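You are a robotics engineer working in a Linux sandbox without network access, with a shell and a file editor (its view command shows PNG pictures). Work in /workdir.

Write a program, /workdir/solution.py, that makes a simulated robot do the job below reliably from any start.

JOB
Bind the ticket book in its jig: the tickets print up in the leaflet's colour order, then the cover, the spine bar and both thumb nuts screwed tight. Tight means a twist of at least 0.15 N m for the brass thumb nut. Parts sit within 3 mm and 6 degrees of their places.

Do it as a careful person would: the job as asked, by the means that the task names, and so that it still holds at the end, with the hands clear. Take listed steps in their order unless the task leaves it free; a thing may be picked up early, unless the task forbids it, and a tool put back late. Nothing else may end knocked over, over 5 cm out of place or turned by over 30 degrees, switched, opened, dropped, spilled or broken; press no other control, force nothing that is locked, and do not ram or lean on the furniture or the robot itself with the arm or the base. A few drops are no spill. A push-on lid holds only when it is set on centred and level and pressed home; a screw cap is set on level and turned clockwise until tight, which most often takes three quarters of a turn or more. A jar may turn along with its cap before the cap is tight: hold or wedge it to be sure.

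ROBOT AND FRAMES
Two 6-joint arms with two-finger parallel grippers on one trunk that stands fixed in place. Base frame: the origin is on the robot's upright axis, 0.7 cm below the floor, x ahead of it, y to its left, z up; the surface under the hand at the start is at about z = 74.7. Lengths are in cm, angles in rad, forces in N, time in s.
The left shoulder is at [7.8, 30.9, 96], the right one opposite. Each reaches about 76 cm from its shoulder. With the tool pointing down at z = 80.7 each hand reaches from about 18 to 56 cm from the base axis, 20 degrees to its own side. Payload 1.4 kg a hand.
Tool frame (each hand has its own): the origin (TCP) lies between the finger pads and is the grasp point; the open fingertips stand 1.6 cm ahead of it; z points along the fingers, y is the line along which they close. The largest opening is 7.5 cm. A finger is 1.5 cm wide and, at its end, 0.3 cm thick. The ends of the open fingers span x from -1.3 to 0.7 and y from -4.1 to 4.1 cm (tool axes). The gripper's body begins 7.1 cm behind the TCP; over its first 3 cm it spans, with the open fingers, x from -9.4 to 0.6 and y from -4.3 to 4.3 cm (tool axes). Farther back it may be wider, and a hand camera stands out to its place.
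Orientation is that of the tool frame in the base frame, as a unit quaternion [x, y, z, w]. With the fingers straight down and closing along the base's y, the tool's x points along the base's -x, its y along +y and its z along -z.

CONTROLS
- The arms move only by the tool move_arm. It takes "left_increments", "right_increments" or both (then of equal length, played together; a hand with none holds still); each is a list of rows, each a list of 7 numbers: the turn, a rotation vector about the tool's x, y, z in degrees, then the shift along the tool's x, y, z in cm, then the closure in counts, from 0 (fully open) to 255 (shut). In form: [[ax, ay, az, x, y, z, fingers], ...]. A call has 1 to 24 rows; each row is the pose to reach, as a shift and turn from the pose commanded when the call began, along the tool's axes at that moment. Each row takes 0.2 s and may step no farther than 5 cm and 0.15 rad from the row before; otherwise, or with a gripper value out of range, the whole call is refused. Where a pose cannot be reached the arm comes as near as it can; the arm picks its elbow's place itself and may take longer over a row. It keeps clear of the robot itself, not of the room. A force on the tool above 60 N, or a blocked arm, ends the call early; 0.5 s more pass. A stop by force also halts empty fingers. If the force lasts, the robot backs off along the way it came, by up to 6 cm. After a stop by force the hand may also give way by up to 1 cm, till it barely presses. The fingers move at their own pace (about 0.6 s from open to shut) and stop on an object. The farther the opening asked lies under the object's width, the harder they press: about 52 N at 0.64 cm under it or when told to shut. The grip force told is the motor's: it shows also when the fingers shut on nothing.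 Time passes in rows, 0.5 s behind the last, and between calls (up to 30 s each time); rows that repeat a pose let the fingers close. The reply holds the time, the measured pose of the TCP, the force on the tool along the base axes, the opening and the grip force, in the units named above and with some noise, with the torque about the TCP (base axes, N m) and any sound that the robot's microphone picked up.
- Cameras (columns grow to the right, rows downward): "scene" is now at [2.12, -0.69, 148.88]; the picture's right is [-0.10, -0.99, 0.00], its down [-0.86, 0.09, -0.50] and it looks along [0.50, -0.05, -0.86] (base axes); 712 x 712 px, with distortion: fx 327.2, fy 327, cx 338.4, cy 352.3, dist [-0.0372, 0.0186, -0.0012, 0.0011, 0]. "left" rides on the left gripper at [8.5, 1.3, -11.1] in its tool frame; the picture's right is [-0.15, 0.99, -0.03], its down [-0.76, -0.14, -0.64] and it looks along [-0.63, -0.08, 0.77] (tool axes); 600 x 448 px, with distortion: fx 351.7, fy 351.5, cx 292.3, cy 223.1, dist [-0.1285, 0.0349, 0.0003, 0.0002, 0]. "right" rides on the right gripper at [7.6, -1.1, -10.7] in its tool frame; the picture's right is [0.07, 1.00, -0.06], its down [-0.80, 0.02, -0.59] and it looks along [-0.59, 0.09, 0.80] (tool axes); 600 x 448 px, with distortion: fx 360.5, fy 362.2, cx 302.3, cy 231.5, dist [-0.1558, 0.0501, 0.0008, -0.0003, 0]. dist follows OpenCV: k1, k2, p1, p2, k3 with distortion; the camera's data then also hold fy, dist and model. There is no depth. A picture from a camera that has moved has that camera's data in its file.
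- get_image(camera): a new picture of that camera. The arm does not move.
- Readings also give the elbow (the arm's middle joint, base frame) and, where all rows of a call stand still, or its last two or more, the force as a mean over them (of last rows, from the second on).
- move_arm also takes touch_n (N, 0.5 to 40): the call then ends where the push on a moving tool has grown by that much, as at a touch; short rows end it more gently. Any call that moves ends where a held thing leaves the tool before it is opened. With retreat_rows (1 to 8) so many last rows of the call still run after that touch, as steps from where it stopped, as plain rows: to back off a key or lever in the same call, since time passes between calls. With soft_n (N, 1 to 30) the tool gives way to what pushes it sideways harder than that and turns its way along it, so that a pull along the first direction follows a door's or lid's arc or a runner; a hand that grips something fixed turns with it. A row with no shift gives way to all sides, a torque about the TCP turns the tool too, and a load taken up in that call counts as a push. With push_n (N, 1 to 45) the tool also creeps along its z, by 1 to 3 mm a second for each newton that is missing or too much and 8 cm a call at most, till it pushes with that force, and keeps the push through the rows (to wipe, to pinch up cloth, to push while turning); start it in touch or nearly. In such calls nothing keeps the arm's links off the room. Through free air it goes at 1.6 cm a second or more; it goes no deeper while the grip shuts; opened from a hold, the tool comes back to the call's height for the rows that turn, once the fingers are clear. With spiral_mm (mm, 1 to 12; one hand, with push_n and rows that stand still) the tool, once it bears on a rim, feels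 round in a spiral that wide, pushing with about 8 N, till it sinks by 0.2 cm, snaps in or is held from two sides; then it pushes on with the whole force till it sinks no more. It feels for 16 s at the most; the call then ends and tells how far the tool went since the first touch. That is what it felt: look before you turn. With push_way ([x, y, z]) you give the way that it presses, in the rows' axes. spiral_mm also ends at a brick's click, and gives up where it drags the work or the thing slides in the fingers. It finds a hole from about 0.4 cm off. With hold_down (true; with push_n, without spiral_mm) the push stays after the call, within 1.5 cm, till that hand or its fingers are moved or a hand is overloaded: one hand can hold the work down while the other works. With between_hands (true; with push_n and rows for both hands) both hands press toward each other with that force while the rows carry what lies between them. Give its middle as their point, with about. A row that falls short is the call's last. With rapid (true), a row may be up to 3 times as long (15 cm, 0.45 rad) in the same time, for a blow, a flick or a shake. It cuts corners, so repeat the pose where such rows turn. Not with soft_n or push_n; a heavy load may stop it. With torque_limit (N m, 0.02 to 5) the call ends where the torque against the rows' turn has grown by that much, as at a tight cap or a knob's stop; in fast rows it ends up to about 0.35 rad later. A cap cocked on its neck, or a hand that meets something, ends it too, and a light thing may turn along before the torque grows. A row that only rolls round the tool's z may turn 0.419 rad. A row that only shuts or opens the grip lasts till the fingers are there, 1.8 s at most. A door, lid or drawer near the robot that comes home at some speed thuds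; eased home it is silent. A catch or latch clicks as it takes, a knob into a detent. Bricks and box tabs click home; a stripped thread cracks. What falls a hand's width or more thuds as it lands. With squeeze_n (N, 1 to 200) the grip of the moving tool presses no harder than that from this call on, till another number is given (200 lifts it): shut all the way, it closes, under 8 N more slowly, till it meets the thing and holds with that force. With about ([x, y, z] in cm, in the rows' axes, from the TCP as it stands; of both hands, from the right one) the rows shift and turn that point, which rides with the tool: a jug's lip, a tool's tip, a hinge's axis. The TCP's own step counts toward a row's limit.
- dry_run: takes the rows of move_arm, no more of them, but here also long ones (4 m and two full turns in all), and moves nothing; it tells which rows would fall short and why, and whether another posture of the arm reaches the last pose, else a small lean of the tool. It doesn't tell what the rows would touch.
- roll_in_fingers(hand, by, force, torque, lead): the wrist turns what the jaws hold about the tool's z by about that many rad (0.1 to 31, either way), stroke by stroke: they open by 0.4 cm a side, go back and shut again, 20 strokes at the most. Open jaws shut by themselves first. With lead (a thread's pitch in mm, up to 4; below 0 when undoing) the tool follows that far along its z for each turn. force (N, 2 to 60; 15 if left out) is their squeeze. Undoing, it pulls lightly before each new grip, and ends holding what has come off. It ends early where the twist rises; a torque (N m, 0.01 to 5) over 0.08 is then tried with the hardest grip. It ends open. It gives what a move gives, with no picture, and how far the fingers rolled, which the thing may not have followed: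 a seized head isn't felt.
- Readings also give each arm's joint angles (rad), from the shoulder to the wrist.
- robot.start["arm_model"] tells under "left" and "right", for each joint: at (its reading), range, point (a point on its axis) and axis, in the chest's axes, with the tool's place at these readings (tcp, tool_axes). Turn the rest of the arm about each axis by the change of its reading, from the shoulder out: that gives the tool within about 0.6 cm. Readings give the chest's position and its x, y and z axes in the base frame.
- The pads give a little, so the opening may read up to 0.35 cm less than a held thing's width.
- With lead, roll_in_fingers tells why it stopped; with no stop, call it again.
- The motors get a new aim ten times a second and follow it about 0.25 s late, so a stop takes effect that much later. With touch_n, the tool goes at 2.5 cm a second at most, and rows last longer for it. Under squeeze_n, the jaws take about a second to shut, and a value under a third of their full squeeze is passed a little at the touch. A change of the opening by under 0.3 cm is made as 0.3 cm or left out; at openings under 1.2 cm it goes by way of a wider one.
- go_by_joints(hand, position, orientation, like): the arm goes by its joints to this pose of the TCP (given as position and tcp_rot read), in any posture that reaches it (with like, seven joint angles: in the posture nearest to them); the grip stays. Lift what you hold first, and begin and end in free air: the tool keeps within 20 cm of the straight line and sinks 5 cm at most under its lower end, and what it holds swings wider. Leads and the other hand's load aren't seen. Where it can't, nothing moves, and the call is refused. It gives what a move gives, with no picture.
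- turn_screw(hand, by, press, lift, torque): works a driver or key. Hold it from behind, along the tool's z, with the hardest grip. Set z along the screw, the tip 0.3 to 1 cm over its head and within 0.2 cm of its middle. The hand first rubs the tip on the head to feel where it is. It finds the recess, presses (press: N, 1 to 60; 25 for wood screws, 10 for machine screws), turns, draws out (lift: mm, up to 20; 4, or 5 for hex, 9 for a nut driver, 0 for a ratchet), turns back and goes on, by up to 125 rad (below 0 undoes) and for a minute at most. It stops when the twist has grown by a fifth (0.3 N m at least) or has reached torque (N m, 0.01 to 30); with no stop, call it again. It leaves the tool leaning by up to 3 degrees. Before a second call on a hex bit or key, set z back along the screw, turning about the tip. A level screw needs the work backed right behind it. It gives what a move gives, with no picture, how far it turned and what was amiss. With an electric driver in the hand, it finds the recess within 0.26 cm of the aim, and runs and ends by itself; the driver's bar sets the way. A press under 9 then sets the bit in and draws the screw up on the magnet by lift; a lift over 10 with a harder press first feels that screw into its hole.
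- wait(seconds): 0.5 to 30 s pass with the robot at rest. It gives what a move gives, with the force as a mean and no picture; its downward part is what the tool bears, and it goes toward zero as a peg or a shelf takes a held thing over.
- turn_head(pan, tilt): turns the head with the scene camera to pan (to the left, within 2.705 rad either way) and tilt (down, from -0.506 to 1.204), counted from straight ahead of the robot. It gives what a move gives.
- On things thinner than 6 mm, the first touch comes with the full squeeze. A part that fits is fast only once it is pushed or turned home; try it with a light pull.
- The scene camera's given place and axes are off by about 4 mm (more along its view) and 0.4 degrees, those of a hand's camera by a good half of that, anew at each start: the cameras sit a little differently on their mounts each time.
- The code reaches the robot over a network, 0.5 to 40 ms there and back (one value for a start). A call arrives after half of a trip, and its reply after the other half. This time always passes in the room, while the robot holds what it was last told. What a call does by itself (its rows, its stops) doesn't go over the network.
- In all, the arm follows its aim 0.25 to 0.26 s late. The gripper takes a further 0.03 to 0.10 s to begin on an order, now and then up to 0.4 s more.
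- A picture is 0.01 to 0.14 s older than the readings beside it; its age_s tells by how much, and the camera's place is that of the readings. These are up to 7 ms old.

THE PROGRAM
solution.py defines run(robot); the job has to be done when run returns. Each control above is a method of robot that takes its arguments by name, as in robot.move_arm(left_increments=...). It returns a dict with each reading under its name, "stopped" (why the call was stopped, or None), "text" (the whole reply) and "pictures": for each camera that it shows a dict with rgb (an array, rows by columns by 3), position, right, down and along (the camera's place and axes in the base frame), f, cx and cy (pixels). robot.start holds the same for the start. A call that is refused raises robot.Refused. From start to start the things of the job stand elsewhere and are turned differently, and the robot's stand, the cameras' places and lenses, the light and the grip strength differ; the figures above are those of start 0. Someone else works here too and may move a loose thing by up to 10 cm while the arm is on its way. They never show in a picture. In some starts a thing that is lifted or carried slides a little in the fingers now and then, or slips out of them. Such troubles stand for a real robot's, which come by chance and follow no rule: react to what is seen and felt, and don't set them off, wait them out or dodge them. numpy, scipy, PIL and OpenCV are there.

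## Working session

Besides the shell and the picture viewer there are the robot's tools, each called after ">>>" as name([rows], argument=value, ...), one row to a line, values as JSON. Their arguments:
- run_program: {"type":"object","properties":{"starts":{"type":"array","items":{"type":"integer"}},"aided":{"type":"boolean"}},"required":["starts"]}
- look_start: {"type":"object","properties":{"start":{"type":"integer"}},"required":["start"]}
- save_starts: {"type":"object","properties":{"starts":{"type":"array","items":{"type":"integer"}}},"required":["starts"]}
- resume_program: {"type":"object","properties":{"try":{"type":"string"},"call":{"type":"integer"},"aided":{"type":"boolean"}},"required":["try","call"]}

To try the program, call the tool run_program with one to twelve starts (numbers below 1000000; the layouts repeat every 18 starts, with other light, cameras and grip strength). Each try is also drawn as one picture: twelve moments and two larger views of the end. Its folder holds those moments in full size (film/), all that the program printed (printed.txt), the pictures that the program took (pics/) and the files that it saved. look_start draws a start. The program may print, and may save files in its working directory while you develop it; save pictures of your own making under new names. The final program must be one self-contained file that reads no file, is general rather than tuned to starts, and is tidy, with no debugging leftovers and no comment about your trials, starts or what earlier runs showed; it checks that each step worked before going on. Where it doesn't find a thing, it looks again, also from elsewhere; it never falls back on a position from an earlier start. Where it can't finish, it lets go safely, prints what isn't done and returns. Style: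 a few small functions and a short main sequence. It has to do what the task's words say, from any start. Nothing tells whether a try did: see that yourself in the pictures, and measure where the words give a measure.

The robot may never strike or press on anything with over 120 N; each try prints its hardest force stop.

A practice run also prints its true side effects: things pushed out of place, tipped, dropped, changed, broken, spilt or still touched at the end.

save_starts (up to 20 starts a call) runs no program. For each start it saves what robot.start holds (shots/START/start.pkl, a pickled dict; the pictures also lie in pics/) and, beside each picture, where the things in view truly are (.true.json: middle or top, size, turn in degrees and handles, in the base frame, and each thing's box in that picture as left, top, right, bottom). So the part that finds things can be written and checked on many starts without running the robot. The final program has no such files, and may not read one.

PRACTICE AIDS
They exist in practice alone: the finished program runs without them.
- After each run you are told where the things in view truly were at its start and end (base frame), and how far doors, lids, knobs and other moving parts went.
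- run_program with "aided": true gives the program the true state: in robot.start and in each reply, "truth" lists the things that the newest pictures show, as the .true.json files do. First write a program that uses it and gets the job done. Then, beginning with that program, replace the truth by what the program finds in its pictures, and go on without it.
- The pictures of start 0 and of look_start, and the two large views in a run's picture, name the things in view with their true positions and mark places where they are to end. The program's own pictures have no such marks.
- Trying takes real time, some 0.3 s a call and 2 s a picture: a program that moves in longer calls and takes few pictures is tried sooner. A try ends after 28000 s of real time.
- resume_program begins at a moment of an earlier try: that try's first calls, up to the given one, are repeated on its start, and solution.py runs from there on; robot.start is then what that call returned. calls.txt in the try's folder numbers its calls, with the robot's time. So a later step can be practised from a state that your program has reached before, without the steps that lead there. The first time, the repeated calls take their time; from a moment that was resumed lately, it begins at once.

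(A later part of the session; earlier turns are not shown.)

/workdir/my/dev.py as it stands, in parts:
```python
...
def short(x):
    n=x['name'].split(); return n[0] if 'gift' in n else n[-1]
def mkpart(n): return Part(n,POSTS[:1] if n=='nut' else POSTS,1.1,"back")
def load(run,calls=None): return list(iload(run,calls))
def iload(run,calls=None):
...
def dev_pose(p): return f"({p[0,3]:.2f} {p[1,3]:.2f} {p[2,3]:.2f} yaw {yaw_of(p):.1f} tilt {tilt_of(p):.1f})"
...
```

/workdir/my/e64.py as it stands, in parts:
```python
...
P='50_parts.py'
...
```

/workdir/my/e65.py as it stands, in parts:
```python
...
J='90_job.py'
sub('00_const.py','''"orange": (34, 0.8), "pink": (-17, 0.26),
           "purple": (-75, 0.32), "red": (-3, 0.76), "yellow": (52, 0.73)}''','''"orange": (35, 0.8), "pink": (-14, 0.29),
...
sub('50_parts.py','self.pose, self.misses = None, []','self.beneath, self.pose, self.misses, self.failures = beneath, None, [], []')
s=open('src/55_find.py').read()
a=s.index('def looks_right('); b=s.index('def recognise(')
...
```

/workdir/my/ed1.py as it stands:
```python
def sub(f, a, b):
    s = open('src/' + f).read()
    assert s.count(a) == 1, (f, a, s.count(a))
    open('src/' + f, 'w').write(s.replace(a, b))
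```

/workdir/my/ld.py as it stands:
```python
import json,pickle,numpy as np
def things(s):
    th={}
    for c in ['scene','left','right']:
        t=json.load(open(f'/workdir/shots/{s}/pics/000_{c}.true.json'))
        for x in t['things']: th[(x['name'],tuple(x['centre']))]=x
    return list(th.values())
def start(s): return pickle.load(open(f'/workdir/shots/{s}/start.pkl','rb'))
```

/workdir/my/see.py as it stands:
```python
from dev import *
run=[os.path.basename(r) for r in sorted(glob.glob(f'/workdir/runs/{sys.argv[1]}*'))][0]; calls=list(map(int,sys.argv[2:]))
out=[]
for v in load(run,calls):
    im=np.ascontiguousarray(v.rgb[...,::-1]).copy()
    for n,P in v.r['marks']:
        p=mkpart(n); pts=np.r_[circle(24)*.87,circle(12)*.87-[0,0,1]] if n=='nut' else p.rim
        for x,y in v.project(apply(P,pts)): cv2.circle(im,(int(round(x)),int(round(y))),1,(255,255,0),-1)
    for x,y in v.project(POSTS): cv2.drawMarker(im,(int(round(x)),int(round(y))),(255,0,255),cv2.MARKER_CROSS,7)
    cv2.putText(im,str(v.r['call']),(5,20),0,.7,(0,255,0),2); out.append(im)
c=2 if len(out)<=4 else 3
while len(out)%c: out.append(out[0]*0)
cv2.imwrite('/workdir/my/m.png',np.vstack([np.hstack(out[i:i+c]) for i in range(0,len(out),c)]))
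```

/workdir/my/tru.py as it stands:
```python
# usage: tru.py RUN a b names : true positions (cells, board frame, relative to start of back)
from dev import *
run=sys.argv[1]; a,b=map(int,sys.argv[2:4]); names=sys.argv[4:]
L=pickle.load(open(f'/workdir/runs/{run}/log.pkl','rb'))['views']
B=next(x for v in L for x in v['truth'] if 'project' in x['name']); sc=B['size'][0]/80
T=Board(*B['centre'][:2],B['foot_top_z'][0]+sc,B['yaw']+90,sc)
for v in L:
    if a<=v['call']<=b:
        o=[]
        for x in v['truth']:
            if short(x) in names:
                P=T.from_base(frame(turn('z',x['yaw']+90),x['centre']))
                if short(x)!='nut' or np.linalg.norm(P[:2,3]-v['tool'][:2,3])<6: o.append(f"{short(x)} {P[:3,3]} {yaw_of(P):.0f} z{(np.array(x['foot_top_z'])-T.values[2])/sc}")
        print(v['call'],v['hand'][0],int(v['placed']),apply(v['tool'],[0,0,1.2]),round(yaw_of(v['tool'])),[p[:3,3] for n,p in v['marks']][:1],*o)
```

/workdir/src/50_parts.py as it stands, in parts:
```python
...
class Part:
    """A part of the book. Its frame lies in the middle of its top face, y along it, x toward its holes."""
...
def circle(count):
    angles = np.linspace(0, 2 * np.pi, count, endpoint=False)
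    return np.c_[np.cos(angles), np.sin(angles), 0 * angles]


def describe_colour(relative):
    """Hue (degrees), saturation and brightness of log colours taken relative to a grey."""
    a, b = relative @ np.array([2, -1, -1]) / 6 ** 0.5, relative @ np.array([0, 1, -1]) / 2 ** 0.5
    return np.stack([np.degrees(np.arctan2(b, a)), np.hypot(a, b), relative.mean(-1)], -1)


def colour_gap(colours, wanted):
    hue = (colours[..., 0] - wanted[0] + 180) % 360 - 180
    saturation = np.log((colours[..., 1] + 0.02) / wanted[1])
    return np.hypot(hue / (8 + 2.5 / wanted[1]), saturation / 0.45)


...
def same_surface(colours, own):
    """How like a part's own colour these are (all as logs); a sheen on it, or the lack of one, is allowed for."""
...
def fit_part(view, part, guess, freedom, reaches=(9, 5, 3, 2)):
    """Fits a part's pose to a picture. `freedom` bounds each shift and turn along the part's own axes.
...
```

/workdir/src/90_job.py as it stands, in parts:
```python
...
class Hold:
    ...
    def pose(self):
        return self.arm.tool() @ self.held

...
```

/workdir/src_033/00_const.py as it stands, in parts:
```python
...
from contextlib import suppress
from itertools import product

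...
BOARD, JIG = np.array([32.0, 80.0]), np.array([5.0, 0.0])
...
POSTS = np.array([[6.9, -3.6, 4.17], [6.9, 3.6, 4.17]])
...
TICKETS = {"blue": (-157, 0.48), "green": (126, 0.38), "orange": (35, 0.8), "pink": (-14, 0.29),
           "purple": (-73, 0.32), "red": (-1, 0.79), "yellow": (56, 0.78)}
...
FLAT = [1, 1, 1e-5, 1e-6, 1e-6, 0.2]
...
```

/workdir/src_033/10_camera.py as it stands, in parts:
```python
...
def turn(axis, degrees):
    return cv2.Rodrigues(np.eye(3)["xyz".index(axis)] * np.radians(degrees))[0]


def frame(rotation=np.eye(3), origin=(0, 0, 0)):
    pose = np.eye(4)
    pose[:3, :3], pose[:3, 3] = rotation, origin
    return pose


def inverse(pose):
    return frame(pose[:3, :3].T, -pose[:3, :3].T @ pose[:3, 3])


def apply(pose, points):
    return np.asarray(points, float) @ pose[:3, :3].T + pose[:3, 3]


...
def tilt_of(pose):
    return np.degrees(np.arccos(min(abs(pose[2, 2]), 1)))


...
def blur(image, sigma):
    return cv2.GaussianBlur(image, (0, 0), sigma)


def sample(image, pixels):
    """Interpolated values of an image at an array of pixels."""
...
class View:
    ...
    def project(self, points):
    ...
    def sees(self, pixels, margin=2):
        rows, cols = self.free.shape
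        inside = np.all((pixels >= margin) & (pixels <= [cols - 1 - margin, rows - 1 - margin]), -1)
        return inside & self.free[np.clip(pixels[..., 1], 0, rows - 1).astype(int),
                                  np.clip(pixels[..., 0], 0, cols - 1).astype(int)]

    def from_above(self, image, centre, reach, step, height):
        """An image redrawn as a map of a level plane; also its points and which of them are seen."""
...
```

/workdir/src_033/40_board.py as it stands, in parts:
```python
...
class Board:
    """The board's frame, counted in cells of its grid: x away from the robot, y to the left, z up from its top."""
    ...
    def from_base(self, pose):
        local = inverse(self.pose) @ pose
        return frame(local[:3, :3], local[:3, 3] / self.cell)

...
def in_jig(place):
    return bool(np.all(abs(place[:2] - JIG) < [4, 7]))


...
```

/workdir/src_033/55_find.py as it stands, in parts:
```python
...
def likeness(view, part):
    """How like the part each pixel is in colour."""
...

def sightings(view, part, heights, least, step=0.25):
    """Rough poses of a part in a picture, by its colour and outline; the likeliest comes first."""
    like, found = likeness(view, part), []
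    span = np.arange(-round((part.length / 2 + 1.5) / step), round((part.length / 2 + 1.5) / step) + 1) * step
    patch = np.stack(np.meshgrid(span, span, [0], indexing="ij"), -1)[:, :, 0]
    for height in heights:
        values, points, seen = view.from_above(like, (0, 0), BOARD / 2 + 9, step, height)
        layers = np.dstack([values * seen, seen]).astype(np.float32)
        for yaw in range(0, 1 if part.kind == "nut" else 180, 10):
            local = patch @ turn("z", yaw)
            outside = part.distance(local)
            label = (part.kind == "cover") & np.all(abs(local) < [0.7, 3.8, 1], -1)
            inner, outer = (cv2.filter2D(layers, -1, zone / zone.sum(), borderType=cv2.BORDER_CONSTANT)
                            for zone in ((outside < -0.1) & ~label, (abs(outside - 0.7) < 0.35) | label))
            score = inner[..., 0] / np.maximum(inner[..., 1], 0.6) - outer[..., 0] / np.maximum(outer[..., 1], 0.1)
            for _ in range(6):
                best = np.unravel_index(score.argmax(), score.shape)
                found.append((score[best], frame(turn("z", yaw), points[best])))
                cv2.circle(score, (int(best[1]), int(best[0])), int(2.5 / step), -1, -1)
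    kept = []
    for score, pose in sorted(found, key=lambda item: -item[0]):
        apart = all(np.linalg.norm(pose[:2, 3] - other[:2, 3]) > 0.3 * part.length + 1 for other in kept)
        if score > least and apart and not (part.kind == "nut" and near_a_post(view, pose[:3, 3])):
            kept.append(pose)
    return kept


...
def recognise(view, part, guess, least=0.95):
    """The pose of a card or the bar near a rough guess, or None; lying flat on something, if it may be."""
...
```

```bash
cd /workdir; sed -n 46,140p src/50_parts.py; sed -n '/^class View/,/def project/p' src/10_camera.py; cd my; python3 - <<'E'
from dev import *
L=pickle.load(open('/workdir/runs/034_start44/log.pkl','rb'))['views']
B=next(x for v in L for x in v['truth'] if 'project' in x['name']); sc=B['size'][0]/80
T=Board(*B['centre'][:2],B['foot_top_z'][0]+sc,B['yaw']+90,sc)
x=next(x for v in L[::-1] for x in v['truth'] if short(x)=='bar'); P=T.from_base(frame(turn('z',x['yaw']+90),x['centre'])); print(dev_pose(P),(np.array(x['foot_top_z'])-T.values[2])/sc)
o=[]
for v in L:
    c=apply(inverse(v['pose']),P[:3,3])
    if v['call']>448 and c[2]>0 and abs(c[0]/c[2])<.7 and -.6<c[1]/c[2]<.4: o.append(v['call'])
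print(o)
E
grep -A1 "sighted bar (-1[5-8]\.[0-9]* [0-9]\." ../runs/034_start44/dev.txt | cut -c1-220 | head -12
```

```text
def describe_colour(relative):
    """Hue (degrees), saturation and brightness of log colours taken relative to a grey."""
    a, b = relative @ np.array([2, -1, -1]) / 6 ** 0.5, relative @ np.array([0, 1, -1]) / 2 ** 0.5
    return np.stack([np.degrees(np.arctan2(b, a)), np.hypot(a, b), relative.mean(-1)], -1)


def colour_gap(colours, wanted):
    hue = (colours[..., 0] - wanted[0] + 180) % 360 - 180
    saturation = np.log((colours[..., 1] + 0.02) / wanted[1])
    return np.hypot(hue / (8 + 2.5 / wanted[1]), saturation / 0.45)


def silhouette(view, part, pose):
    """The points of a part's outline as this camera sees it, and how sharply each can be told."""
    eye = apply(inverse(pose), view.pose[:3, 3])
    foot = part.rim - [0, 0, part.thick]
    side = np.linalg.norm(np.cross(unit(part.rim - eye), unit(foot - eye)), axis=1) * view.lens[0, 0]
    side *= np.maximum((unit((eye - part.rim) * [1, 1, 0]) * part.outward).sum(1), 0) * ~part.on_hole
    if part.thick > 0.5:
        return np.where(side[:, None] > 0, foot, part.rim), np.where(side > 0, 0.5, 1.0)
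    return part.rim, 1 / (1 + (side / 1.5) ** 2)


def same_surface(colours, own):
    """How like a part's own colour these are (all as logs); a sheen on it, or the lack of one, is allowed for."""
    gaps = [np.linalg.norm(chroma(colours - own), axis=-1)]
    for sheen in (-0.15, 0.2, 0.4):
        off = colours - np.log(np.maximum(np.exp(own) * (1 - sheen) + 263 * sheen, 8))
        gaps.append(np.hypot(np.linalg.norm(chroma(off), axis=-1), 0.6 * off.mean(-1)))
    return 1 / (1 + (np.min(gaps[:4 if own.max() > np.log(200) else 1], 0) / 0.12) ** 2)


def find_edges(view, part, pose, points, reach):
    """Looks across each outline point for the place where the part's colour ends."""
    pixels = view.project(apply(pose, points))
    along = unit(view.project(apply(pose, points + 0.01 * np.cross(part.outward, [0, 0, 1]))) - pixels)
    normals = np.c_[along[:, 1], -along[:, 0]]
    steps = np.arange(-reach - 3, reach + 8.1, 0.5)
    lines = pixels[:, None] + steps[:, None] * normals[:, None]
    profile = np.mean([sample(view.rgb, lines + shift * along[:, None]) for shift in (-1, 0, 1)], 0)
    plain = view.project(apply(pose, part.plain))
    plain = plain[view.sees(plain)] if view.sees(plain).any() else plain
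    off = np.log(profile + 8)
    alike = same_surface(off, np.median(sample(view.log, plain), 0))
    change = np.linalg.norm(profile[:, 4:] - profile[:, :-4], axis=2)
    if part.thick > 0.5:
        tint_change = 150 * np.linalg.norm(chroma(off[:, 4:] - off[:, :-4]), axis=2)
        change = np.where(part.on_hole[:, None], change, np.hypot(0.3 * change, tint_change))
    # A printed line has the same colour on both sides; an edge has not.
    differs = ramp(np.linalg.norm(off[:, 22:] - off[:, :-22], axis=2), 0.03, 0.25)
    ends = np.where(part.on_hole[:, None], 1.0, (1.2 - np.maximum(alike[:, 12:-10], alike[:, 22:])) * (differs + 0.1))
    merit = np.sqrt(change[:, 4:-14]) * alike[:, 1:-21] * ends / (1 + 0.5 * (steps[6:-16] / reach) ** 2)
    window = merit.argmax(1)[:, None] + np.arange(9)
    peak = np.take_along_axis(change, window, 1)
    mass = np.maximum(peak - 0.6 * peak.max(1, keepdims=True), 1e-6)
    found = pixels + normals * ((steps[2:-2][window] * mass).sum(1) / mass.sum(1))[:, None]
    inside, ends = (np.take_along_axis(values, window[:, :1], 1)[:, 0] for values in (alike, ends))
    clear = ramp(peak.max(1), 5, 16) * ramp(inside, 0.05, 0.3) * ramp(ends, 0.15, 0.5)
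    return found, normals, view.sees(pixels, 4), clear


def fit_part(view, part, guess, freedom, reaches=(9, 5, 3, 2)):
    """Fits a part's pose to a picture. `freedom` bounds each shift and turn along the part's own axes.

    Gives the pose and, for each outline point, 1 where it lies on an edge, 0 where not, NaN where hidden."""
    state, spread = np.zeros(7), np.r_[freedom, 0.3]

    def posed(values):
        return guess @ nudged(np.eye(4), values[:6])

    for reach in reaches:
        points, sharp = silhouette(view, part, posed(state))
        found, normals, seen, clear = find_edges(view, part, posed(state), points, reach)

        def misfit(values):
            return ((view.project(apply(posed(values), points)) - found) * normals).sum(1) + values[6]

        slopes = np.array([misfit(state + 1e-4 * e) - misfit(state) for e in np.eye(7)]).T * 1e4
        for width in (reach, reach / 2, reach / 3, reach / 4):
            error = misfit(state)
            weight = seen * clear * sharp / (1 + (error / width) ** 2)
            state += np.linalg.lstsq(np.r_[slopes * weight[:, None], np.diag(1 / spread)],
                                     -np.r_[error * weight, state / spread], rcond=None)[0]
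    view.fit = dict(found=found, error=misfit(state), weight=weight, bias=state[6])  # DEV
    return posed(state), np.where(seen, (abs(misfit(state)) * sharp < 1.0) & (clear > 0.3), np.nan)


def support(agreement):
    """The share of the visible outline points that lie on an edge; small where few are visible."""
    return np.nansum(agreement) / max(np.isfinite(agreement).sum(), 0.35 * len(agreement))
class View:
    """A picture with its lens; `read` is the camera's pose as told, `pose` the one to project with."""

    def __init__(self, picture):
        self.rgb = np.ascontiguousarray(picture["rgb"])
        self.log = np.log(self.rgb.astype(np.float32) + 8)
        self.shade = self.log + 0.12 * ramp(self.rgb.astype(np.float32), 246, 254)  # a full channel is brighter still
        self.lens = np.array([[picture["f"], 0, picture["cx"]],
                              [0, picture.get("fy", picture["f"]), picture["cy"]], [0, 0, 1.0]])
        self.dist = np.array(picture.get("dist", np.zeros(5)), float)
        axes = np.array([picture["right"], picture["down"], picture["along"]], float).T
        self.read = frame(Rot.from_matrix(axes).as_matrix(), picture["position"])
        self.pose = self.read
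        self.free = np.ones(self.rgb.shape[:2], bool)

    def project(self, points):
(-17.12 6.65 0.04 yaw 17.0 tilt 0.0) [-1.    1.19]
[521, 526, 531, 560, 563, 566, 594, 623, 743, 748, 753, 782, 785, 788, 818, 850]
[526]   sighted bar (-17.00 7.50 3.55 yaw -0.0 tilt 0.0)
[526]   measured bar [ 0.49 -0.25 -0.25  0.42  0.71  0.42  0.71] (-16.88 7.20 2.71 yaw 9.3 tilt 5.6) 0
--
[623]   sighted bar (-17.25 0.25 3.55 yaw 170.0 tilt 0.0)
[623]   measured bar [ 0.65  0.5  -0.56  0.46  0.73  0.46  0.73] (-16.71 -0.22 1.67 yaw 170.8 tilt 12.7) 0
--
[748]   sighted bar (-17.00 7.75 3.55 yaw -0.0 tilt 0.0)
[748]   measured bar [0.36 0.71 0.7  0.36 0.79 0.36 0.81] (-17.21 7.02 2.66 yaw -164.2 tilt 7.7) 0
--
[850]   sighted bar (-17.25 6.75 3.55 yaw -0.0 tilt 0.0)
[850]   measured bar [ 0.64  0.76 -0.27  0.46  0.77  0.46  0.77] (-17.12 7.24 2.93 yaw 10.5 tilt 6.4) 0
```

```bash
cd /workdir/my; cat > t51.py <<'E'
from dev import *
out=[]
for run,name,calls,guess in (('034_start44','bar',[526,850],None),('034_start53','orange',[106,124],frame(turn('z',9.3),(-5,-30.8,1)))):
    p=mkpart(name)
    for v in iload(run,calls):
        im=v.rgb[...,::-1].copy()
        if guess is not None:
            P,ag=fit_part(v,p,guess,FLAT,(6,3,2))
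            for (x,y),a in zip(v.project(apply(P,p.rim)),ag):
                if a==a: cv2.circle(im,(int(x),int(y)),2,(0,255,0) if a else (0,0,255),-1)
            print(sample(v.rgb,v.project(apply(P,p.plain)))[::2].round().astype(int).tolist())
        out.append(im)
cv2.imwrite('m.png',np.vstack([np.hstack(out[:2]),np.hstack(out[2:])]))
E
python3 t51.py; grep -n "def floor_under" -A12 ../src/*.py | cut -d- -f2- | cut -c1-150
```

```text
[[151, 86, 40], [158, 91, 40], [187, 109, 48], [186, 109, 48], [188, 111, 50], [205, 125, 56], [223, 151, 78], [224, 173, 105], [226, 192, 128], [225, 197, 136], [231, 219, 177]]
[[168, 96, 45], [173, 98, 44], [201, 118, 52], [204, 119, 53], [205, 120, 53], [223, 135, 61], [248, 168, 87], [251, 192, 116], [252, 213, 143], [251, 218, 151], [141, 127, 113]]
../src/40_board.py:20:def floor_under(points):
21-    return np.where(np.all(abs(points[..., :2]) < BOARD / 2 + 0.3, axis=-1), 0.0, TABLE_TOP)
22-
23-
24-def in_jig(place):
25-    return bool(np.all(abs(place[:2] - JIG) < [4, 7]))
26-
27-
28-def best_on_lattice(score, centre, reach, counts, rounds):
29-    """The best of a lattice of candidates, which is laid ever finer round the best so far."""
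30-    centre, reach, counts = np.array(centre, float), np.array(reach, float), np.array(counts)
31-    for _ in range(rounds):
32-        axes = [c + r * np.linspace(-1, 1, n) for c, r, n in zip(centre, reach, counts)]
```

View /workdir/my/m.png

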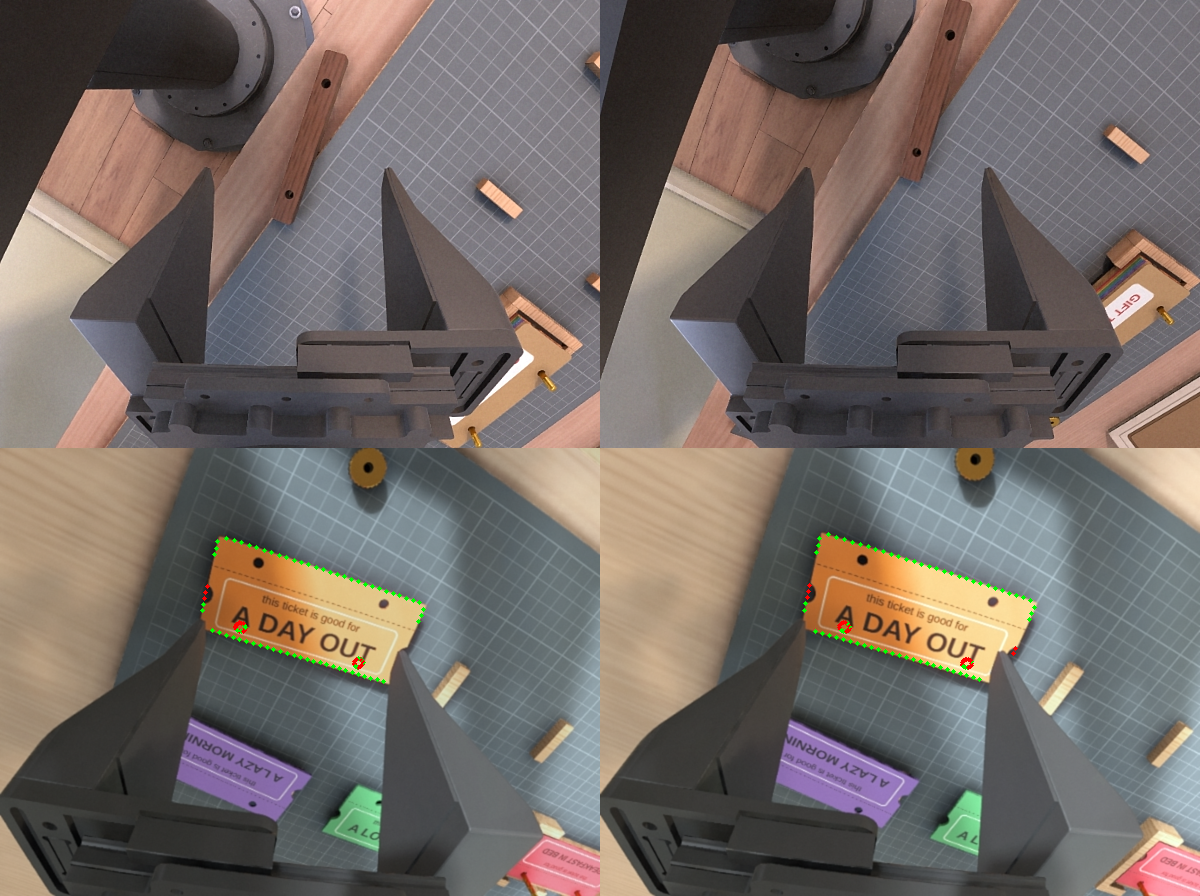

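```bash
cd /workdir; sed -n '/def from_above/,/^$/p' src/10_camera.py; cat > my/e71.py <<'E'
from ed1 import sub
sub('50_parts.py','''def find_edges(''','''def shades_of(view, part, pose):
    """The colour that a part shows, and its darker or lighter shades where the light on it is patchy."""
    pixels = view.project(apply(pose, part.plain))
    colours = sample(view.log, pixels[view.sees(pixels)] if view.sees(pixels).any() else pixels)
    shades = np.percentile(colours, (50, 18, 82), axis=0)
    hue, saturation, _ = describe_colour(shades - view.board_colour).T
    kindred = (np.cos(np.radians(hue - hue[0])) > 0.92) & (saturation > 0.5 * saturation[0])
    return [shades[0], *shades[kindred & (same_surface(shades, shades[0]) < 0.7)]]


def find_edges(''')
sub('50_parts.py','''    plain = view.project(apply(pose, part.plain))
    plain = plain[view.sees(plain)] if view.sees(plain).any() else plain
''','')
sub('50_parts.py','''    alike = same_surface(off, np.median(sample(view.log, plain), 0))
''','''    alike = np.max([same_surface(off, shade) for shade in shades_of(view, part, pose)], 0)
''')
sub('55_find.py','''def sightings(''','''def hole_pairs(view, part, like, step=0.1):
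    """Rough poses of a part, with scores, from pairs of dark spots in its colour that lie apart like its holes."""
    (grey, points, seen), (like, _, _) = (view.from_above(image, (0, 0), BOARD / 2 + 9, step, part.thick)
                                          for image in (blur(view.log.mean(2), 0.8), like))
    ring = cv2.circle(np.zeros((11, 11), np.uint8), (5, 5), 5, 1)
    depth = (cv2.erode(grey * seen, ring) - grey) * (cv2.filter2D(like, -1, ring / ring.sum()) > 0.3)
    spots = sorted(np.argwhere((depth > 0.15) & (depth == cv2.dilate(depth, np.ones((9, 9))))),
                   key=lambda spot: -depth[tuple(spot)])
    found, eye = [], view.pose[:3, 3]
    for pair in combinations(spots[:12], 2):
        one, other = (points[tuple(spot)] for spot in pair)
        scale = np.ptp(part.holes[:, 1]) / np.linalg.norm(one - other)
        between = like[tuple(np.linspace(*pair, 20)[2:-2].astype(int).T)]
        if 0.8 < scale < 1.2:
            yaw = np.degrees(np.arctan2(other[1] - one[1], other[0] - one[0])) + 90
            found.append((2 * np.percentile(between, 20), frame(turn("z", yaw), eye + scale * ((one + other) / 2 - eye))))
    return found


def sightings(''')
sub('55_find.py','''    like, found = likeness(view, part), []
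''','''    like = likeness(view, part)
    found = hole_pairs(view, part, like) if part.kind == "bar" else []
''')
sub('00_const.py','import product','import combinations, product')
E
PYTHONPATH=my python3 my/e71.py; cd my; cat > t52.py <<'E'
from dev import *
p=Part('bar',POSTS,2.75,'cover')
for v in iload('034_start44',[521, 526, 531, 560, 563, 566, 594, 623, 743, 748, 753, 782, 785, 788, 818, 850]):
    hp=hole_pairs(v,p,likeness(v,p)); s=sightings(v,p,(0.7,3.55),0.3)
    r=recognise(v,p,s[0]) if s else None
    print(v.r['call'],int(v.r['placed']),[(round(float(a),2),dev_pose(b)) for a,b in hp if a>.1], *( [v.fits[0],dev_pose(v.fits[1]),r is not None] if s else []))
p=mkpart('orange')
for v in iload('034_start53',[106,112,118,124]):
    s=sightings(v,p,(0.7,),0.3); r=recognise(v,p,s[0],1.12)
    print(v.r['call'],v.fits[0],dev_pose(v.fits[1]),r is not None,getattr(v,'colours',0))
E
python3 t52.py
```

```text
    def from_above(self, image, centre, reach, step, height):
        """An image redrawn as a map of a level plane; also its points and which of them are seen."""
        axes = [c + np.arange(-round(r / step), round(r / step) + 1) * step for c, r in zip(centre, reach)]
        xs, ys = np.meshgrid(*axes, indexing="ij")
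        points = np.stack([xs, ys, np.full_like(xs, height)], -1)
        pixels = self.project(points)
        return cv2.remap(image, pixels.astype(np.float32), None, cv2.INTER_LINEAR), points, self.sees(pixels)

521 1 [(2.0, '(-17.20 7.34 -0.77 yaw 17.4 tilt 0.0)')] [0.96 1.37 1.37 1.37 1.37 1.37 1.37] (-17.17 6.69 0.48 yaw 17.3 tilt 5.2) True
526 1 [(2.0, '(-17.07 6.59 0.33 yaw 18.2 tilt 0.0)')] [0.94 1.26 1.26 1.27 1.26 1.27 1.26] (-17.16 6.68 0.44 yaw 17.5 tilt 5.9) True
531 1 [] [ 0.77  0.67 -0.35  0.75  0.63  0.75  0.56] (-16.62 -14.90 -0.20 yaw -0.1 tilt 0.0) False
560 1 [] [0.58 0.6  0.35 0.55 0.63 0.55 0.63] (-16.38 11.10 3.13 yaw -3.0 tilt 31.6) False
563 1 [] [0.87 0.78 0.63 0.42 0.37 0.42 0.5 ] (-16.70 7.11 -0.20 yaw -0.1 tilt 0.0) False
566 1 [] [ 0.56  0.48 -0.52  0.55  0.56  0.55  0.59] (-16.71 21.00 0.49 yaw -179.9 tilt 0.8) False
594 1 [] [0.53 0.43 0.46 0.57 0.48 0.57 0.48] (-16.77 18.18 0.83 yaw -0.1 tilt 1.3) False
623 1 [(2.0, '(-17.10 6.61 0.43 yaw 18.9 tilt 0.0)'), (0.96, '(6.71 4.62 -0.65 yaw -71.0 tilt 0.0)')] [ 0.93 -0.15  1.19  1.15  1.15  1.15  1.15] (-17.41 7.06 2.10 yaw 17.7 tilt 0.6) True
743 1 [(2.0, '(-17.22 7.29 -0.68 yaw 17.4 tilt 0.0)')] [1.03 1.3  1.3  1.26 1.27 1.26 1.27] (-17.18 6.67 0.50 yaw 17.5 tilt 5.3) True
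748 1 [(2.0, '(-17.07 6.60 0.34 yaw 18.2 tilt 0.0)')] [0.92 1.22 1.22 1.25 1.25 1.25 1.25] (-17.13 6.67 0.44 yaw 17.6 tilt 5.0) True
753 1 [] [0.81 0.58 0.54 0.58 0.44 0.58 0.44] (-16.68 -16.27 -0.20 yaw 0.0 tilt 0.0) False
782 1 [] [0.57 0.53 0.62 0.53 0.59 0.53 0.59] (-16.67 11.79 0.89 yaw -0.6 tilt 4.0) False
785 1 [] [1.4  1.28 1.27 0.38 0.51 0.38 0.53] (-17.16 6.59 -0.20 yaw 17.7 tilt 0.0) True
788 1 [] [ 0.6   0.5  -0.49  0.54  0.44  0.54  0.44] (-16.64 21.38 -0.20 yaw 0.0 tilt 0.0) False
818 1 [] [ 0.68  0.59 -0.55  0.58  0.44  0.58  0.44] (-16.64 19.30 -0.20 yaw -0.1 tilt 0.0) False
850 1 [(2.0, '(-17.18 6.68 0.63 yaw 17.9 tilt 0.0)'), (1.02, '(5.99 4.74 0.01 yaw -71.6 tilt 0.0)')] [0.88 1.09 1.09 1.13 1.13 1.13 1.13] (-17.14 6.66 0.68 yaw 17.5 tilt 1.8) True
106 [0.83 0.64 0.98 1.6  1.5  1.5  1.   1.   1.5  1.5 ] (-5.00 -30.80 1.00 yaw -170.7 tilt 0.0) True [array([38.23,  0.46,  0.5 ]), array([31.59,  0.84, -0.03])]
112 [0.7  0.68 0.99 1.6  1.5  1.5  0.81 0.94 1.5  1.5 ] (-5.00 -30.79 1.00 yaw -170.7 tilt 0.0) True [array([38.62,  0.43,  0.61]), array([32.45,  0.77,  0.15])]
118 [0.35 0.81 0.93 1.6  1.5  1.5  0.84 0.86 1.5  1.5 ] (-5.00 -30.80 1.00 yaw -170.7 tilt 0.0) True [array([38.31,  0.47,  0.52]), array([31.26,  0.83, -0.02])]
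124 [0.45 0.73 0.93 1.6  1.5  1.5  0.91 0.85 1.5  1.5 ] (-5.00 -30.80 1.00 yaw -170.7 tilt 0.0) True [array([33.43,  0.52,  0.55]), array([31.6 ,  0.82, -0.02])]
```

```bash
cd /workdir/my; cat > t53.py <<'E'
from dev import *
rows=[]
for d in sorted(glob.glob('/workdir/runs/0[23][9024]_*')):
    run=d.split('/')[-1]
    if run[:3] not in('029','030','032','034'): continue
    L=pickle.load(open(d+'/log.pkl','rb'))['views']
    calls=[];seen={}
    for i,v in enumerate(L[:-3]):
        if v['marks'] and v['marks'][-1][0] in TICKETS and v['opening']>6.2 and not in_jig(v['marks'][-1][1][:3,3]) and any(4.5<w['opening']<5.8 for w in L[i+1:i+5]):
            n=v['marks'][-1][0]; seen[n]=seen.get(n,0)+1
            if seen[n] in(1,3): calls.append(v['call'])
    del L
    for v in iload(run,calls or [-1]):
        n,P=v.r['marks'][-1]; px=v.project(apply(P,mkpart(n).plain)); px=px[v.sees(px)]
        if len(px)<4: continue
        c=describe_colour(np.percentile(sample(v.shade,px),(50,20),axis=0)-v.board_colour)
        rows.append((run,v.r['call'],n,c))
pickle.dump(rows,open('t53.pkl','wb'))
for n in TICKETS:
    C=np.array([r[3] for r in rows if r[2]==n])
    for k in (0,1):
        g=colour_gap(C[:,k],TICKETS[n]); m=np.min([colour_gap(C[:,k],TICKETS[o]) for o in TICKETS if o!=n],0)-g
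        print(n,k,len(C),'hue',np.percentile(C[:,k,0],(0,2,50,98,100)).round(),'sat',np.percentile(C[:,k,1],(0,50,100)),'gap',g.max().round(1),'margin',np.sort(m)[:4])
E
timeout 560 python3 t53.py
```

```text
blue 0 68 hue [-163. -162. -157. -150. -149.] sat [0.33 0.5  0.62] gap 0.7 margin [4.26 4.26 4.27 4.3 ]
blue 1 68 hue [-163. -163. -157. -150. -149.] sat [0.3  0.49 0.65] gap 0.9 margin [4.09 4.11 4.22 4.23]
green 0 68 hue [114. 115. 127. 139. 142.] sat [0.31 0.38 0.46] gap 1.1 margin [3.51 3.86 3.99 4.18]
green 1 68 hue [109. 110. 126. 139. 140.] sat [0.32 0.38 0.47] gap 1.2 margin [3.83 3.88 3.91 3.93]
orange 0 70 hue [22. 24. 34. 41. 41.] sat [0.47 0.85 1.27] gap 1.5 margin [0.55 0.56 0.71 0.76]
orange 1 70 hue [24. 25. 34. 41. 41.] sat [0.47 0.87 1.31] gap 1.4 margin [0.5  0.54 0.62 0.65]
pink 0 68 hue [-40. -38. -14.  -4.  -3.] sat [0.07 0.28 0.39] gap 2.7 margin [0.53 0.63 0.82 0.97]
pink 1 68 hue [-42. -37. -14.  -3.  -1.] sat [0.16 0.29 0.38] gap 2.0 margin [0.39 0.66 0.74 0.82]
purple 0 68 hue [-91. -83. -73. -67. -63.] sat [0.27 0.32 0.39] gap 1.2 margin [2.3  2.7  2.75 2.8 ]
purple 1 68 hue [-92. -84. -73. -64. -58.] sat [0.28 0.33 0.39] gap 1.2 margin [1.72 2.31 2.53 2.55]
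red 0 72 hue [-12.  -9.  -1.   9.  10.] sat [0.56 0.79 0.96] gap 1.0 margin [0.6  1.28 1.32 1.38]
red 1 72 hue [-12. -10.  -1.   9.  10.] sat [0.55 0.79 0.94] gap 1.1 margin [0.37 0.7  1.17 1.25]
yellow 0 68 hue [46. 47. 52. 58. 60.] sat [0.4  0.79 1.06] gap 1.4 margin [0.18 0.26 0.5  0.54]
yellow 1 68 hue [47. 48. 52. 57. 60.] sat [0.42 0.81 1.12] gap 1.3 margin [0.3  0.36 0.44 0.45]
```

```bash
cd /workdir; awk -F'[][]' '$2>=690 && $2<=754' runs/034_start47/dev.txt | grep -v "nut measured\|held" | cut -c1-130 | head -12; cd my; python3 tru.py 034_start47 690 760 nut back | sed 's/\[\]//; s/\[array([^)]*)\]//' | cut -c1-200 | tail -7; python3 - <<'E'
from dev import *
L=pickle.load(open('/workdir/runs/034_start47/log.pkl','rb'))['views']
print([(v['call'],round(tilt_of(v['tool'])),v['q']) for v in L[-2:]])
os.system(f"python3 see.py 034_start47 {L[-2]['call']} {L[-1]['call']}")
E
```

```text
[700]   turned (6.80 -3.53 4.73 yaw -150.3 tilt 0.6) 1.61 [-8.8, -3.9, -0.4] 0.07
[713]   turned (6.90 -3.42 4.64 yaw -150.0 tilt 0.5) 1.66 [-2.7, -2.3, 0.7] 0.07
[722]   turned (6.76 -3.44 4.78 yaw -150.1 tilt 0.6) 1.56 [-10.3, -4.9, -0.5] 0.07
[733]   turned (6.84 -3.49 4.58 yaw -150.1 tilt 0.6) 1.62 [-6.5, -2.9, 0.1] 0.06
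[742]   resync [ -4.43  21.28  -2.35  66.83 -22.61  -1.25]
[752]   UNSETTLED [-0.9  -0.88 -1.14 -1.86  2.5  -0.31]
[754] TROUBLE the nut isn't on its post
[754] Traceback (most recent call last):
[754] real time 1603 cpu 90
694 r 1 [ 7.37 -3.16  5.4 ] 104  nut [ 6.99 -3.6   4.42] 137 z[3.91 4.93] back [ 5.04 -0.07  2.48] 1 z[0.74 4.22]
705 r 1 [ 6.96 -3.41  5.45] 104  nut [ 6.99 -3.6   4.42] -28 z[3.91 4.93] back [5.03 0.03 2.48] 1 z[0.74 4.22]
718 r 1 [ 6.96 -3.36  5.4 ] 104  nut [ 6.99 -3.6   4.32] 168 z[3.81 4.83] back [5.03 0.03 2.48] 0 z[0.74 4.22]
727 r 1 [ 7.02 -3.32  5.65] 104  nut [ 6.98 -3.5   4.32] 4 z[3.81 4.83] back [5.03 0.03 2.48] 1 z[0.74 4.22]
739 r 1 [ 7.84 -2.11  6.11] 105  nut [ 5.15 -3.66  5.55] -162 z[4.63 6.47] back [ 4.11 -0.05  3.09] 0 z[0.43 5.85]
[(727, 24, array([ 0.25,  1.16, -0.91, -0.32,  0.41,  1.48])), (739, 26, array([ 0.25,  1.15, -0.91, -0.37,  0.44,  1.49]))]
```

View /workdir/my/m.png

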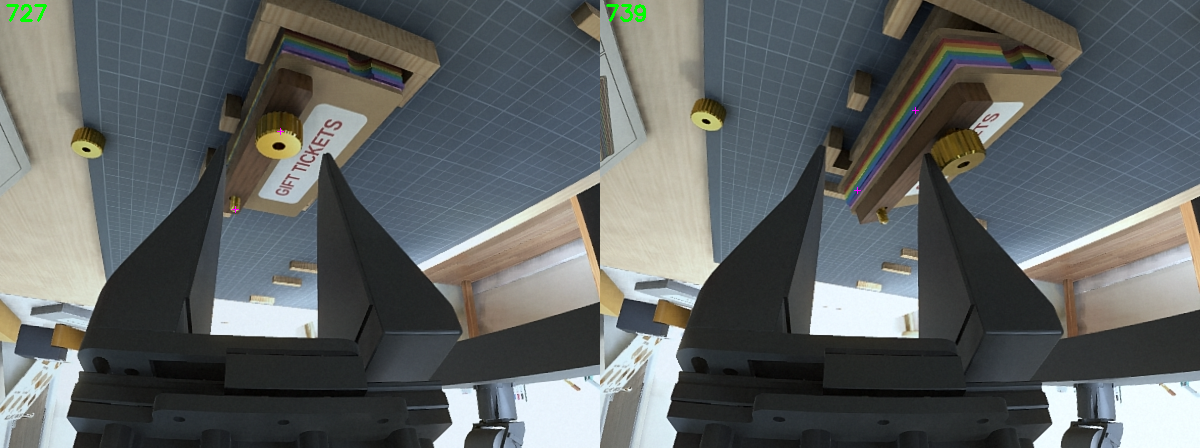

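```bash
cd /workdir; wc -l src/*; cat my/final.sh; cat my/exp.sh; cat src/00_const.py
```

```text
   55 src/00_const.py
  121 src/10_camera.py
  124 src/20_grid.py
   43 src/30_kin.py
   57 src/40_board.py
  143 src/50_parts.py
  192 src/55_find.py
  300 src/60_arm.py
  140 src/70_bench.py
  177 src/80_plan.py
  411 src/90_job.py
 1763 total
#!/bin/bash
cd /workdir; cat src/*.py | grep -v '# DEV$' > solution.py; python3 -m py_compile solution.py; wc -l solution.py; awk 'length>120' solution.py
#!/bin/bash
# usage: exp.sh ["resume='018_start0',first=9,count=1"] [extra.py]
cd /workdir; { cat src/*.py my/devlib.py my/devtail.py; echo "DEV.update($1)"; [ -n "$2" ] && cat $2; } > solution.py; python3 -m py_compile solution.py
"""Binds the ticket book: the tickets in the leaflet's order, the cover, the spine bar and two thumb nuts.

The arms are soft and their readings are off, so each hand finds its true pose from the grid that is printed
on the board. Lengths are in cells of that grid (about a centimetre), unless they are marked as cm.
"""
from collections import namedtuple
from contextlib import suppress
from itertools import combinations, product

import cv2
import numpy as np
from scipy.optimize import least_squares, linear_sum_assignment
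from scipy.spatial.transform import Rotation as Rot

# The kit. Sizes: width, length, thickness, and how far the holes lie from the middle line.
BOARD, JIG = np.array([32.0, 80.0]), np.array([5.0, 0.0])
BOARD_HEIGHT = 75.0  # cm; a first guess, which the calibration replaces
POSTS = np.array([[6.9, -3.6, 4.17], [6.9, 3.6, 4.17]])
JIG_WALL, BACK_TOP, BAR_TOP, RAIL_TOP, TABLE_TOP = 1.5, 1.1, 3.55, 0.8, -1.0
SIZES = {"ticket": (5.2, 11.8, 0.2, 1.9), "cover": (5.4, 12.0, 0.25, 1.9),
         "bar": (1.4, 11.0, 0.8, 0.0), "nut": (1.8, 1.8, 1.0, 0.0)}
HOLE_RADIUS, NOTCH_X = 0.27, -0.65

# Hue (degrees) and saturation, taken against the grey of the board.
TICKETS = {"blue": (-157, 0.48), "green": (126, 0.38), "orange": (35, 0.8), "pink": (-14, 0.29),
           "purple": (-73, 0.32), "red": (-1, 0.79), "yellow": (56, 0.78)}
COLOURS = {**TICKETS, "back": (34, 0.43), "cover": (34, 0.43), "bar": (22, 0.42), "nut": (45, 0.8)}

# The robot, in cm and rad. Joints: swing, shoulder, elbow, wrist pitch, wrist yaw, roll.
DOWN = np.diag([-1.0, 1.0, -1.0])
ARM_BASE = np.array([6.0, 30.0, 96.0])
ARM_LINKS = np.array([[2, 0, 0], [0, 0, 26.4], [24.5, 0, 6], [0, 0, -7.4], [0, 0, 0], [-4.4, 0, -16.63]])
JOINT_RANGE = np.array([[-1.5, -1.4, -1.15, -3.0, -1.4, -2.02], [1.5, 2.0, 1.4, -0.06, 1.4, 2.02]])
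SAG = np.array([0, 0, 0, 0.0008, 0, 0])
FRICTION = np.array([0.006, 0.018, 0.015, 0.011, 0.012, 0.01])
KICKS = np.array([[0.013, 0.04, 0.031, 0.016, 0.021, 0.021], [0.014, 0.033, 0.021, 0.014, 0.02, 0.021]])
KICK_GAIN = np.array([1.8, 1.5, 1.3, 2.0, 2.1, 2.0])
FINGER = np.array([[-5.6, 0, -6.0], [-4.06, 0, -3.5], [-1.86, 0, 0], [-0.53, 0, 1.5], [0.54, 0, 1.5],
                   [0.54, 0.31, 1.5], [0.6, 0.47, 0], [0.6, 1.02, -2], [0.6, 2.3, -5], [0.6, 2.7, -7.2]])
HAND = np.array([[x, side * y, z] for side in (1, -1)
                 for x, y, z in ((-9.4, 4.3, -7.1), (0.6, 6, -7.1), (6.5, 3.5, -8.5), (10.8, 3.5, -11))])
SHUT_HAND = HAND.clip([-np.inf, -4.3, -np.inf], [np.inf, 4.3, np.inf])

# Working figures. A slack bounds the three shifts and the three turns of a pose.
TRAVEL_HEIGHT = 8.5
SURVEY = [(-10, 28, 14, -50, 0), (5, 26, 9, 10, -10), (-9, 8, 11, 20, 5), (4, 1, 12, 45, 0), (5, -1, 8.5, 90, -10)]
SURPRISE = np.repeat([1.6, 0.07], 3)
FLAT = [1, 1, 1e-5, 1e-6, 1e-6, 0.2]
ROUGH = np.array([0.3, 0.3, 0.3, 0.03, 0.03, 0.04])
CLOSE = np.array([0.14, 0.14, 0.11, 0.014, 0.014, 0.02])
HOVER = np.array([0.2, 0.2, 0.15, 0.012, 0.02, 0.05])
LEANS = (5, -5, 15, -12, 25, -19, -25, -31)
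SQUEEZE, HARD_SQUEEZE = 15, 200  # N
STIFF, TIGHT = 0.21, 0.3  # N m; more than the job asks, since the joints' friction blurs the reading
FIRST_TURN, STROKE_ROWS, MOST_TURNS, MOST_MOVES = 20, 23, 13, 10
```

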